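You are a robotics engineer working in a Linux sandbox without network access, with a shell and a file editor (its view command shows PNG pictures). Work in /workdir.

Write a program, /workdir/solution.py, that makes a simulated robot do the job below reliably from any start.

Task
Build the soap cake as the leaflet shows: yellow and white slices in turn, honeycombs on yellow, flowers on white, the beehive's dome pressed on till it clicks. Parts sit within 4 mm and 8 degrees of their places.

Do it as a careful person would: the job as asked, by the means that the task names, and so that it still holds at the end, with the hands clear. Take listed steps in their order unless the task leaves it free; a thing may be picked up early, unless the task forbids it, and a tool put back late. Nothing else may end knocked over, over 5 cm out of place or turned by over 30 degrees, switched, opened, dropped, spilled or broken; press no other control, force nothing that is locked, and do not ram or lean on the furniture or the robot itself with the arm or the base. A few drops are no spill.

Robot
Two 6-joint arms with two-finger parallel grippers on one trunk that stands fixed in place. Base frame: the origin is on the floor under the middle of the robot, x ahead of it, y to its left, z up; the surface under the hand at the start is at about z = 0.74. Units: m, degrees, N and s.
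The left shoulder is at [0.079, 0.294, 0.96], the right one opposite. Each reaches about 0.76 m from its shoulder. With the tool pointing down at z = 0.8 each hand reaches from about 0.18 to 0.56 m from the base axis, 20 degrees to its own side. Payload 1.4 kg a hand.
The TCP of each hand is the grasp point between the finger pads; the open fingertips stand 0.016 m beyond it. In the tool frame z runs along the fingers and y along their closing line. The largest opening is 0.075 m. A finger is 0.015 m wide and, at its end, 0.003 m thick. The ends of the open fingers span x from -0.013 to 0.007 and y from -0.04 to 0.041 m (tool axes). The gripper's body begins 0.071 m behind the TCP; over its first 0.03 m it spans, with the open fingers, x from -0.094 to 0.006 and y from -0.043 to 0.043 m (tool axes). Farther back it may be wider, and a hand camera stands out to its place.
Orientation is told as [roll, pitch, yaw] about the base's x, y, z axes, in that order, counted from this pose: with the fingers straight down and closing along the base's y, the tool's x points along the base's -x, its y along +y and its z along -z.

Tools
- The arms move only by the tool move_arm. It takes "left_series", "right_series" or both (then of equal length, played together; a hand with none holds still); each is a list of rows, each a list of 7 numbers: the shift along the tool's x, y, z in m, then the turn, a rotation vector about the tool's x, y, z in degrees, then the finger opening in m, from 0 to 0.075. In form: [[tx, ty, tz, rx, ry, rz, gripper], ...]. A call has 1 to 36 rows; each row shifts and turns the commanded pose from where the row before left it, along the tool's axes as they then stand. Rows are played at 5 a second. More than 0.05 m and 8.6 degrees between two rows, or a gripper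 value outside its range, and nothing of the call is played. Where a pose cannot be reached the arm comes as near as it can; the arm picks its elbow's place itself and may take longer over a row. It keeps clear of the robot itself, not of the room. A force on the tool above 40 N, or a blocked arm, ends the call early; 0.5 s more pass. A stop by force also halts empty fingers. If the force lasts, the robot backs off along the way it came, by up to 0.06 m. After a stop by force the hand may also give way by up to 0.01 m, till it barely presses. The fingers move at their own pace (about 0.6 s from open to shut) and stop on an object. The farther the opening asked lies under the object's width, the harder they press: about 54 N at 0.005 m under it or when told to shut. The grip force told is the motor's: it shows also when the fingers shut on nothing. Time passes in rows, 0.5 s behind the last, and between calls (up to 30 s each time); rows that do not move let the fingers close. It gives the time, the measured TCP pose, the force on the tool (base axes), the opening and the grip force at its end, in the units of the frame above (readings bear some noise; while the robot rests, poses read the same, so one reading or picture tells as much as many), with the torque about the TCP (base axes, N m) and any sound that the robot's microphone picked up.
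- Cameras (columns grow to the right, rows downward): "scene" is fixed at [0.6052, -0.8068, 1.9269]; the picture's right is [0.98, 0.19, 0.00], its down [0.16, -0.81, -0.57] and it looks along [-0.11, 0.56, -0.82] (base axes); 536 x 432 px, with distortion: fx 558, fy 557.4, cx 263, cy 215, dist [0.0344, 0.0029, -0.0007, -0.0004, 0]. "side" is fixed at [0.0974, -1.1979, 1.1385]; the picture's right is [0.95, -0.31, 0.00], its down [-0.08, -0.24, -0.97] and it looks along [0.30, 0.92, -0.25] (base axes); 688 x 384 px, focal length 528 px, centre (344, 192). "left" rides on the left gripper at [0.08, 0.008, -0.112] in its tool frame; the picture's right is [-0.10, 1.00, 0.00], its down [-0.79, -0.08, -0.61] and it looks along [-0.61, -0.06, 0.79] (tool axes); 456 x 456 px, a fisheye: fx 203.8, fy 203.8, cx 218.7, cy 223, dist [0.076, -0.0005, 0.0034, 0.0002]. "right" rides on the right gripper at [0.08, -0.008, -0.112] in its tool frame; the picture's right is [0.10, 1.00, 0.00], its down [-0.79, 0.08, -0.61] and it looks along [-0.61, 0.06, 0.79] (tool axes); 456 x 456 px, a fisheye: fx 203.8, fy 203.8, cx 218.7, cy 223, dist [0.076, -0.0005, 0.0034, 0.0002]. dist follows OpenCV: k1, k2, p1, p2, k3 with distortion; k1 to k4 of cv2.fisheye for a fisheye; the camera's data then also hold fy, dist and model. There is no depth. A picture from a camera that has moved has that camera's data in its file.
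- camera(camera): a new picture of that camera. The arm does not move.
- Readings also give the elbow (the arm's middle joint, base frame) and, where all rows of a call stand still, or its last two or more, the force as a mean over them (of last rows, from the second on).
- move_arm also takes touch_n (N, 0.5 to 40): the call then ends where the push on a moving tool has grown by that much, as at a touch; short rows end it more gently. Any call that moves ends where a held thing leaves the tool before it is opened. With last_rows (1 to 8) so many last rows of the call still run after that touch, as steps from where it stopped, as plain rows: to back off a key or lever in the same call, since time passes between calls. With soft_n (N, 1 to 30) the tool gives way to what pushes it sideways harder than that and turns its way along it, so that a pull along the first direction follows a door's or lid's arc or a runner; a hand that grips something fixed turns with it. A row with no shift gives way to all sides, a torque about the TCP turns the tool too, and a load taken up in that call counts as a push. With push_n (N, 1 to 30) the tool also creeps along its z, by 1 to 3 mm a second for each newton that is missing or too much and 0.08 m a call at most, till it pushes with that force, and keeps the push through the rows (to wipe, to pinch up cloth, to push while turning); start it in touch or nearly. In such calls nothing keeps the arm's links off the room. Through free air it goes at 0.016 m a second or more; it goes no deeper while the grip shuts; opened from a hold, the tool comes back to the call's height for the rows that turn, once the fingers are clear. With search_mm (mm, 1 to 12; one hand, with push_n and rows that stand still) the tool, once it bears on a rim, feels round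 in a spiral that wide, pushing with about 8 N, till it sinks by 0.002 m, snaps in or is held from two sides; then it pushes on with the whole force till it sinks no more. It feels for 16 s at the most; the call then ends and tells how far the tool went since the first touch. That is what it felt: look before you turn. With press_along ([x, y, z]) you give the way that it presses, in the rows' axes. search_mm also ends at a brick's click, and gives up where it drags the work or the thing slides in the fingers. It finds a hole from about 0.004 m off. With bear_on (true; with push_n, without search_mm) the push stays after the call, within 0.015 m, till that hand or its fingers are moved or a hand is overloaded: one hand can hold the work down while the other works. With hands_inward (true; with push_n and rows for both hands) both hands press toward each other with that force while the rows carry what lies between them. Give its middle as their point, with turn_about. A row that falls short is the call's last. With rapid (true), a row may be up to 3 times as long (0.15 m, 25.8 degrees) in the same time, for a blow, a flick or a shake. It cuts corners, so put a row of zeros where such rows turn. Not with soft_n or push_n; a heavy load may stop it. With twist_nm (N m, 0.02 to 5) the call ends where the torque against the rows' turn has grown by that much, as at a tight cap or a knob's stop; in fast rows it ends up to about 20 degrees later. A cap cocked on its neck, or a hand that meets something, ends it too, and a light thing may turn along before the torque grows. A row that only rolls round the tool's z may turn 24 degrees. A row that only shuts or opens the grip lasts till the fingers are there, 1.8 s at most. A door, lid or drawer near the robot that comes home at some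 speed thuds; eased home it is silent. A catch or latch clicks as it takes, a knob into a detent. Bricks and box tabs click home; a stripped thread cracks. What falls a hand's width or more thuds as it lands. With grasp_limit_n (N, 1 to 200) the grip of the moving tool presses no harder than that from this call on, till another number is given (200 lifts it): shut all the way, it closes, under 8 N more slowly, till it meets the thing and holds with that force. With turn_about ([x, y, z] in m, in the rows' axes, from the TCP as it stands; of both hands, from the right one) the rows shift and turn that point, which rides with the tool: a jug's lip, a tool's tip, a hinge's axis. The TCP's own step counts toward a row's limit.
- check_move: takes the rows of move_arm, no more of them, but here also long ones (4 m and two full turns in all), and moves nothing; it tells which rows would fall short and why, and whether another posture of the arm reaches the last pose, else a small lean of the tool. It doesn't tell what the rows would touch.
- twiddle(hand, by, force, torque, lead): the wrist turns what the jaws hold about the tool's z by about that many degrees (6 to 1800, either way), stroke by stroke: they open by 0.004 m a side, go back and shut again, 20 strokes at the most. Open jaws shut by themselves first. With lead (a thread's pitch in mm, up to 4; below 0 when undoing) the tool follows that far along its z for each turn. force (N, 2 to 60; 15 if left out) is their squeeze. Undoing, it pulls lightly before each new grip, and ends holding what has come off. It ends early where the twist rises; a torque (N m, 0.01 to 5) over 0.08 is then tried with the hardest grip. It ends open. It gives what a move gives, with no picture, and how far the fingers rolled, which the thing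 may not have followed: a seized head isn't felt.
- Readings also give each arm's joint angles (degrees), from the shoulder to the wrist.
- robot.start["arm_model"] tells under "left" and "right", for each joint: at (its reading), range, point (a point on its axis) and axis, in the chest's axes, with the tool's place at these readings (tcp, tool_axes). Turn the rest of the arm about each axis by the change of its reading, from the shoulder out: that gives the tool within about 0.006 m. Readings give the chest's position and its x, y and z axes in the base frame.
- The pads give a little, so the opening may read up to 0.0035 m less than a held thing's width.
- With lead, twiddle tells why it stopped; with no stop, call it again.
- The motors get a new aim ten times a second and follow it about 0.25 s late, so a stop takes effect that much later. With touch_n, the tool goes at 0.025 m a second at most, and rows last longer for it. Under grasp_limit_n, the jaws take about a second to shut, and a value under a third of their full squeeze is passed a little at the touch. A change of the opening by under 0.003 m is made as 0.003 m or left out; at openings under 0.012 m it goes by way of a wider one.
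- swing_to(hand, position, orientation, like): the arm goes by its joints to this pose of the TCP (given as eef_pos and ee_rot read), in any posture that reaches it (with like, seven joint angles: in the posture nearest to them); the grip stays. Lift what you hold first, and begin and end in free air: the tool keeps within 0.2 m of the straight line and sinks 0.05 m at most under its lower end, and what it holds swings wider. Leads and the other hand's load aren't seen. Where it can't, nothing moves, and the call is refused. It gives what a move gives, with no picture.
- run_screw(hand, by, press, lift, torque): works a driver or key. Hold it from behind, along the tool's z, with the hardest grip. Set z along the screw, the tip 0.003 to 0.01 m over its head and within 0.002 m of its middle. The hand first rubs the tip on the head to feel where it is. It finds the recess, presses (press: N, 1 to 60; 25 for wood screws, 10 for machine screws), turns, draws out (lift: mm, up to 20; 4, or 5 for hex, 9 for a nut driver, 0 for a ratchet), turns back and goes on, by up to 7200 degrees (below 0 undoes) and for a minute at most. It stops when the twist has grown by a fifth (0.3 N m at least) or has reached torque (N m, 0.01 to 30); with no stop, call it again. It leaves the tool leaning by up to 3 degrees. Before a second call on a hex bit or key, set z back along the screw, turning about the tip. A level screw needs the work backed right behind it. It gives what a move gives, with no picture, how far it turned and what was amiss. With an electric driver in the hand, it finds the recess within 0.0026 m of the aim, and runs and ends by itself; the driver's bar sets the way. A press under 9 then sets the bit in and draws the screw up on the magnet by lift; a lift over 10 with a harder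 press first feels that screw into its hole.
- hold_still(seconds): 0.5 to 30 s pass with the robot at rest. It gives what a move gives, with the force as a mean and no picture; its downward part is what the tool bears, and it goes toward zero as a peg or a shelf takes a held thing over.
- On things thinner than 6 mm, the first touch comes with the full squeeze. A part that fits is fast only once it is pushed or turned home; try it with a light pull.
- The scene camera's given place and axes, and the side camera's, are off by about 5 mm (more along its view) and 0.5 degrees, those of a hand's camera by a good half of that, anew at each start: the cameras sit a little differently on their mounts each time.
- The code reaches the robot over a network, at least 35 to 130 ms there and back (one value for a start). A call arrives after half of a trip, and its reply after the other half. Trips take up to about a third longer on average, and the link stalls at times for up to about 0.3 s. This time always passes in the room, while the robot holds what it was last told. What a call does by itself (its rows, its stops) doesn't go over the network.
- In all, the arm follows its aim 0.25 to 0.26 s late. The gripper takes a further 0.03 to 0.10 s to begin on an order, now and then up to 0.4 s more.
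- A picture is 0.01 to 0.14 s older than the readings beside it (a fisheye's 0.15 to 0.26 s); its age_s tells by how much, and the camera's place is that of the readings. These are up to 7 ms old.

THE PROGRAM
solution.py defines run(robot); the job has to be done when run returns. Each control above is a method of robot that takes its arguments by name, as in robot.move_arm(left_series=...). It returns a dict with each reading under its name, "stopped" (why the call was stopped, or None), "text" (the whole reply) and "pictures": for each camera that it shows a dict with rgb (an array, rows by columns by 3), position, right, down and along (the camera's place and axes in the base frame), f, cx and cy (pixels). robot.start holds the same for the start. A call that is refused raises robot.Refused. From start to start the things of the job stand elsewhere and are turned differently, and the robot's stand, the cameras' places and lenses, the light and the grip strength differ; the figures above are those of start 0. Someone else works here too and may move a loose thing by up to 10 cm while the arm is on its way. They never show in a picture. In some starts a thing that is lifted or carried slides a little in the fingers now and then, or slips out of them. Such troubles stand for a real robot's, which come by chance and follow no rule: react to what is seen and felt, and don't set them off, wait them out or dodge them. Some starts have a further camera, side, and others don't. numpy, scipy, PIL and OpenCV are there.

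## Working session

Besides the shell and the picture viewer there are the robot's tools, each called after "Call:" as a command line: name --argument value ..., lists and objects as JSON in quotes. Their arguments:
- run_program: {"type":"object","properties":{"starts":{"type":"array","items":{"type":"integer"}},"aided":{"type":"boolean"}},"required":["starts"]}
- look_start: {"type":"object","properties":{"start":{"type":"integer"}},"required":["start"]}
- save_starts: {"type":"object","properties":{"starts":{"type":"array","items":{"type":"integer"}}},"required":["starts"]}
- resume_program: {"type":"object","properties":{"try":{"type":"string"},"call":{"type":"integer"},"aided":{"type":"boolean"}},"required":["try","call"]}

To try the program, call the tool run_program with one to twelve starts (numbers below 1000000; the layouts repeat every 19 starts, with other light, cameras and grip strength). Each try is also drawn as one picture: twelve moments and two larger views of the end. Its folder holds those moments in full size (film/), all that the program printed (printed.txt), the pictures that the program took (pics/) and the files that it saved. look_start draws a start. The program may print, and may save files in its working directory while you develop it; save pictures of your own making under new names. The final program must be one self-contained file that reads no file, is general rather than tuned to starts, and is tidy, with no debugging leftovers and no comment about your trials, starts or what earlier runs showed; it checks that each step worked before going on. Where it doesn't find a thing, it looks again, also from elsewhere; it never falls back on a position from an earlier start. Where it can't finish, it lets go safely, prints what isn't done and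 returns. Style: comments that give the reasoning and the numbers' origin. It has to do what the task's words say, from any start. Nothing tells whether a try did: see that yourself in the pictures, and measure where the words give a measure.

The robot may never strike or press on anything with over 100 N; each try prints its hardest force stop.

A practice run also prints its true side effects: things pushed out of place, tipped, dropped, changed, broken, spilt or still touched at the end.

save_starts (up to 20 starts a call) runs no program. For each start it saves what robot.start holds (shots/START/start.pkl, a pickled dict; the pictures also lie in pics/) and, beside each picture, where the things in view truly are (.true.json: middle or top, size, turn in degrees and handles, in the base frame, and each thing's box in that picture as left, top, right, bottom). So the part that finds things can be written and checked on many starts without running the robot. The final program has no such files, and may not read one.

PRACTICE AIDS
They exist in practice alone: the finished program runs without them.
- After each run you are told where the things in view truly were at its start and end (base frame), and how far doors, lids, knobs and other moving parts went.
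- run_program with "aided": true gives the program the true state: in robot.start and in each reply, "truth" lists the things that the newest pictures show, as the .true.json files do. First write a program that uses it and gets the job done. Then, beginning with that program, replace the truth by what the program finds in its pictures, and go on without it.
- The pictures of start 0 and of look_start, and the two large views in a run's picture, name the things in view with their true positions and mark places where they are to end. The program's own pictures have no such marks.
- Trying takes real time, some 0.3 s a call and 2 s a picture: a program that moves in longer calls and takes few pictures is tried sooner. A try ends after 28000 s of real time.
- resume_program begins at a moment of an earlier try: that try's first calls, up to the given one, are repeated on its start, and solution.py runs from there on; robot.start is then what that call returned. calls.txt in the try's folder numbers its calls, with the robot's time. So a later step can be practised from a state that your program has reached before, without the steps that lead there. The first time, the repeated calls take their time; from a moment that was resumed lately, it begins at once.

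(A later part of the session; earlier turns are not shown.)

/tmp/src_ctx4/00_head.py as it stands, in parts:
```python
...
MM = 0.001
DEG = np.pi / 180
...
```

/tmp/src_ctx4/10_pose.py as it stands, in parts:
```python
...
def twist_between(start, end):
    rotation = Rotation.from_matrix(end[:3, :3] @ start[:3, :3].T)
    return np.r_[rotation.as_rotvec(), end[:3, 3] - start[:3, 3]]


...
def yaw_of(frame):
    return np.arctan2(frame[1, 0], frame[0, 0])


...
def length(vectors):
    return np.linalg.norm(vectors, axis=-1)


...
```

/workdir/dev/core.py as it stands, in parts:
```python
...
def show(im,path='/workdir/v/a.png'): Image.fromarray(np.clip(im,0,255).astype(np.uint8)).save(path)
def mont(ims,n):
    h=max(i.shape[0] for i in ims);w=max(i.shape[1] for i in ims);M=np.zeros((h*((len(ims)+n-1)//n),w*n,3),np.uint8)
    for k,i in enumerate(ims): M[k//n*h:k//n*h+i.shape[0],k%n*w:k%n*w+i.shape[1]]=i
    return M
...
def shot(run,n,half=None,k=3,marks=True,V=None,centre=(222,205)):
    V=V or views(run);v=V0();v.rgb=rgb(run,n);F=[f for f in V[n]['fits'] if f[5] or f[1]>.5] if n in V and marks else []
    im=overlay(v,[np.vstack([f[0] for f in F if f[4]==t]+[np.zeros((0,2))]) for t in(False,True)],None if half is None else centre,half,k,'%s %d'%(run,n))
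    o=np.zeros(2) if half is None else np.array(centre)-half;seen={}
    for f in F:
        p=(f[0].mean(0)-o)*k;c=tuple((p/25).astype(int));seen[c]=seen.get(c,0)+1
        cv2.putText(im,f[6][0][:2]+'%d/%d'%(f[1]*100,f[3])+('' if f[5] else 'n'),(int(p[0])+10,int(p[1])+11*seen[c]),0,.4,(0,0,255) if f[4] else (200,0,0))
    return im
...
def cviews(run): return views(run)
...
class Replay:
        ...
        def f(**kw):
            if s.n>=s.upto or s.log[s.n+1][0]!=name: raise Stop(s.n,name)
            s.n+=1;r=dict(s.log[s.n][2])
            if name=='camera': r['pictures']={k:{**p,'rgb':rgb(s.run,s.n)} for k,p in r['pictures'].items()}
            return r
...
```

```bash
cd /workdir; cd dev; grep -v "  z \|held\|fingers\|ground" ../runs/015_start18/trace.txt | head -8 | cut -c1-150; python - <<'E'
from core import *
V=cviews('015_start18');ns=sorted(V)
for n in ns[:7]+ns[20:23]: print(n,V[n]['side'],V[n]['cam'][:3,3],[(t[0],t[1][:3,3].round(3).tolist(),round(yaw_of(t[1])/DEG),t[2]) for t in V[n]['things'] if t[0] in('plate','leaflet')],[(f[6][0][:2],round(f[1],2)) for f in V[n]['fits'] if f[6][0] in('plate',)],round(max([f[1] for f in V[n]['fits'] if f[6][0]=='leaflet']+[0]),2))
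show(mont([shot('015_start18',n,None,1.3,V=V) for n in ns[:4]],2))
E
```

```text
11 SETBACK the plate or the leaflet is not to be seen
99 FOUND 0 4433 4444 1 1 4 4 42 4444
99 FETCH yellow slice [297 281 739] lean 0 left w 55 floor 24 head 76 tilt 0 slack 34
110  DELIVER seat 4 [414 33 754] head -54 tilt -1 slack 35
112 SETBACK the plate is not seen where it was
113  DELIVER spot [240 0 740] head -32 tilt -1 slack 50
120    sunk True [-0.4 0.3 0.2]
124  PLACED [1.0 0.0 -0.4] yaw 179.8 lean 0.8 trust 4
6 left [0.38 0.12 1.03] [('plate', [0.485, 0.052, 0.74], 2, 0), ('leaflet', [0.706, 0.082, 0.742], 1, 0)] [('pl', np.float64(0.6)), ('pl', np.float64(0.18)), ('pl', np.float64(0.14)), ('pl', np.float64(0.12)), ('pl', np.float64(0.08)), ('pl', np.float64(0.17))] 0.83
8 left [0.4  0.15 1.03] [('plate', [0.483, 0.048, 0.74], 1, 1), ('leaflet', [0.704, 0.074, 0.742], 0, 0)] [('pl', np.float64(0.65))] 0
11 right [ 0.37 -0.07  1.01] [('leaflet', [0.704, 0.072, 0.742], 0, 0)] [('pl', np.float64(0.22)), ('pl', np.float64(0.24)), ('pl', np.float64(0.2)), ('pl', np.float64(0.14)), ('pl', np.float64(0.11)), ('pl', np.float64(0.15)), ('pl', np.float64(0.17)), ('pl', np.float64(0.14))] 0
15 right [ 0.34 -0.04  1.  ] [('leaflet', [0.705, 0.072, 0.742], 1, 0)] [('pl', np.float64(0.48)), ('pl', np.float64(0.17)), ('pl', np.float64(0.13)), ('pl', np.float64(0.16)), ('pl', np.float64(0.11)), ('pl', np.float64(0.11))] 0
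17 right [ 0.36 -0.15  1.03] [('leaflet', [0.7, 0.057, 0.742], 0, 0), ('plate', [0.453, 0.086, 0.74], 6, 0)] [('pl', np.float64(0.76)), ('pl', np.float64(0.15)), ('pl', np.float64(0.17)), ('pl', np.float64(0.13)), ('pl', np.float64(0.12)), ('pl', np.float64(0.19))] 0
19 right [ 0.36 -0.05  1.02] [('leaflet', [0.7, 0.055, 0.742], 0, 0), ('plate', [0.46, 0.085, 0.74], 4, 1)] [('pl', np.float64(0.78))] 0
22 left [0.39 0.17 1.03] [('leaflet', [0.699, 0.056, 0.742], -1, 0), ('plate', [0.477, 0.033, 0.74], 0, 0)] [('pl', np.float64(0.09)), ('pl', np.float64(0.1)), ('pl', np.float64(0.68)), ('pl', np.float64(0.15)), ('pl', np.float64(0.17)), ('pl', np.float64(0.12)), ('pl', np.float64(0.08)), ('pl', np.float64(0.11))] 0
51 right [ 0.39 -0.4   1.04] [('leaflet', [0.697, 0.057, 0.741], 0, 0), ('plate', [0.447, 0.088, 0.74], -11, 0)] [] 0
53 right [ 0.46 -0.38  0.97] [('leaflet', [0.697, 0.056, 0.741], -1, 0), ('plate', [0.447, 0.088, 0.74], -11, 0)] [] 0
56 left [0.47 0.22 0.96] [('leaflet', [0.697, 0.056, 0.741], -1, 0), ('plate', [0.447, 0.089, 0.74], -11, 0)] [('pl', np.float64(0.08)), ('pl', np.float64(0.1))] 0
```

View /workdir/v/a.png

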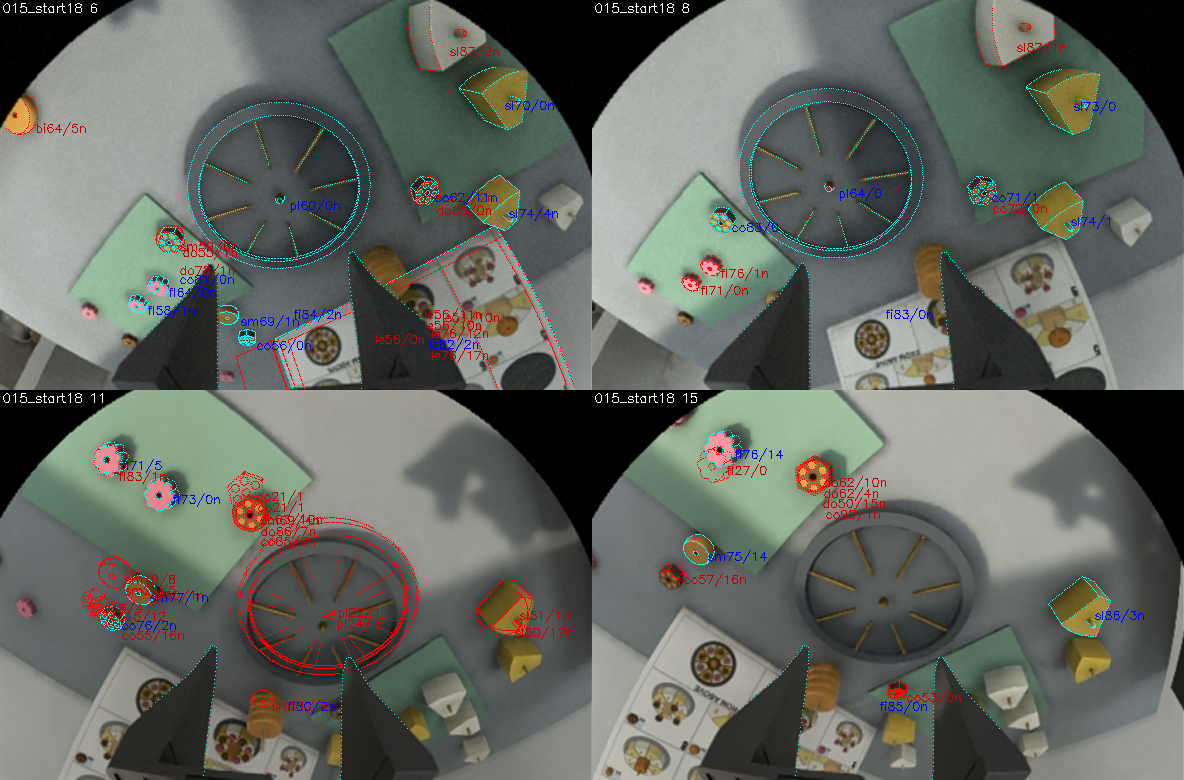

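```bash
cd /workdir/dev; cat > tr.sh <<'E'
#!/bin/bash
grep -v "  z \|held\|fingers\|ground\|sunk\|press\|END" /workdir/runs/$1/trace.txt | cut -c1-${2:-110}
E
chmod +x tr.sh; ./tr.sh 015_start0 | grep -A9 -m1 "FETCH flower"; echo; ./tr.sh 015_start9 | grep -A3 -m1 "FETCH hive";./tr.sh 015_start9 | grep "SETBACK"|cut -c1-30|tr '\n' ' '; for r in 4 6 7 14; do echo $r; ./tr.sh 015_start$r | grep -B1 SETBACK | grep -v "^--"; done
```

```text
627 FETCH flower [405 -123 747] lean 1 right w 30 floor 3 head 62 tilt 15 slack 55
638  DELIVER seat 17 [444 14 795] head -17 tilt 16 slack 39
650  PLACED [0.5 -0.8 1.4] yaw 1.2 lean 1.0 trust 4
650 FETCH flower [197 24 740] lean 1 left w 30 floor 3 head 86 tilt -9 slack 45
653 SETBACK the flower is not seen where it was
655 FOUND 4 4444 4444 4 4 4 4 4444 4244
655 FETCH flower [197 24 740] lean 1 left w 30 floor 3 head 86 tilt -9 slack 45
657 SETBACK the flower is not seen where it was
661 FOUND 4 4444 4444 4 4 4 4 4444 4144
661 FETCH flower [197 24 740] lean 1 left w 30 floor 3 head 86 tilt -9 slack 45

399 FETCH hive base [315 269 738] lean 0 left w 54 floor 44 head 78 tilt 16 slack 35
402 SETBACK the hive base is not seen where it was
404 FOUND 4 4444 4444 2 2 4 4 4424 4424
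404 FETCH hive base [315 269 738] lean 0 left w 54 floor 44 head 78 tilt 16 slack 35
402 SETBACK the hive base is n 406 SETBACK the hive base is n 412 SETBACK the hive base is n 420 SETBACK the hive base is n 428 SETBACK the hive base is n 436 SETBACK the hive base is n 444 SETBACK the hive base is n 720 SETBACK no hold takes the  722 SETBACK no hold takes the  724 SETBACK no hold takes the      _wrap(Builder,'recover',be 4
162 FETCH yellow slice [680 389 740] lean 1 left w 6 floor 43 head 5 tilt 39 slack 25
165 SETBACK the yellow slice is not seen where it was
6
396 FETCH white slice [639 13 741] lean 1 left w 55 floor 31 head 27 tilt 40 slack 9
401 SETBACK the white slice lies otherwise than planned
438 FETCH white slice [638 13 741] lean 0 left w 55 floor 31 head 28 tilt 40 slack 7
441 SETBACK the white slice lies otherwise than planned
7
480 FETCH dome [402 -260 748] lean 11 right w 27 floor 4 head 62 tilt 5 slack 61
482 SETBACK the dome lies otherwise than planned
644    regain from 0.31 False
647 SETBACK the dome did not go down
740 FETCH dome [238 -5 747] lean 3 right w 27 floor 4 head 33 tilt 13 slack 57
743 SETBACK the dome is not seen where it was
14
348 FETCH hive base [607 114 745] lean 0 left w 54 floor 44 head 6 tilt 24 slack 12
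351 SETBACK the hive base lies otherwise than planned
353 FETCH yellow slice [526 -54 755] lean 0 right w 6 floor 43 head 2 tilt 16 slack 25
356 SETBACK the yellow slice is not seen where it was
384 FETCH hive base [606 113 745] lean 0 left w 54 floor 44 head 7 tilt 24 slack 11
387 SETBACK the hive base lies otherwise than planned
389 FETCH yellow slice [524 -54 755] lean 0 right w 6 floor 43 head 2 tilt 16 slack 26
392 SETBACK the yellow slice is not seen where it was
428 FETCH hive base [607 113 745] lean 0 left w 54 floor 44 head -6 tilt 24 slack 13
431 SETBACK the hive base lies otherwise than planned
433 FETCH yellow slice [462 8 756] lean 1 left w 6 floor 43 head -38 tilt 16 slack 34
435 SETBACK the yellow slice lies otherwise than planned
```

```bash
cd /workdir/dev; python - <<'E'
from core import *
L=[('015_start0',653),('015_start9',402),('015_start4',165),('015_start14',351),('015_start14',356),('015_start6',401)]
show(mont([shot(r,n,75,2.7,centre=(222,185)) for r,n in L],3))
for r,n in (('015_start14',351),('015_start6',401)):
    V=cviews(r);ns=sorted(V);p=ns[ns.index(n)-1];print(r,n,p,V[n]['side'],V[p]['side'])
    for a in V[p]['things']:
        b=min((t for t in V[n]['things'] if t[0]==a[0]),key=lambda t:length(t[1][:3,3]-a[1][:3,3]));d=twist_between(a[1],b[1])
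        if length(d[3:])>.0015: print('  ',a[0],a[1][:3,3],d[:3]/DEG,d[3:]/MM,b[4])
E
```

```text
015_start14 351 348 left right
   yellow slice [ 0.53 -0.06  0.75] [-0.42 -0.16 -0.01] [-4.63  0.85  1.14] True
   hive base [0.61 0.11 0.74] [ 0.02 -0.36  1.79] [-5.82  3.02  3.18] True
   white slice [ 0.51 -0.01  0.75] [-0.26 -0.97  0.75] [-4.49  1.01  1.25] True
015_start6 401 398 left left
   big ring [ 0.64 -0.21  0.74] [ 0.18  0.15 -0.16] [-0.17  0.48 -1.62] True
   white slice [0.64 0.01 0.74] [0.05 0.5  0.05] [ 0.11  0.64 -1.76] True
   flower [ 0.65 -0.14  0.74] [-0.18  0.02 -0.06] [-0.04  0.34 -1.76] True
```

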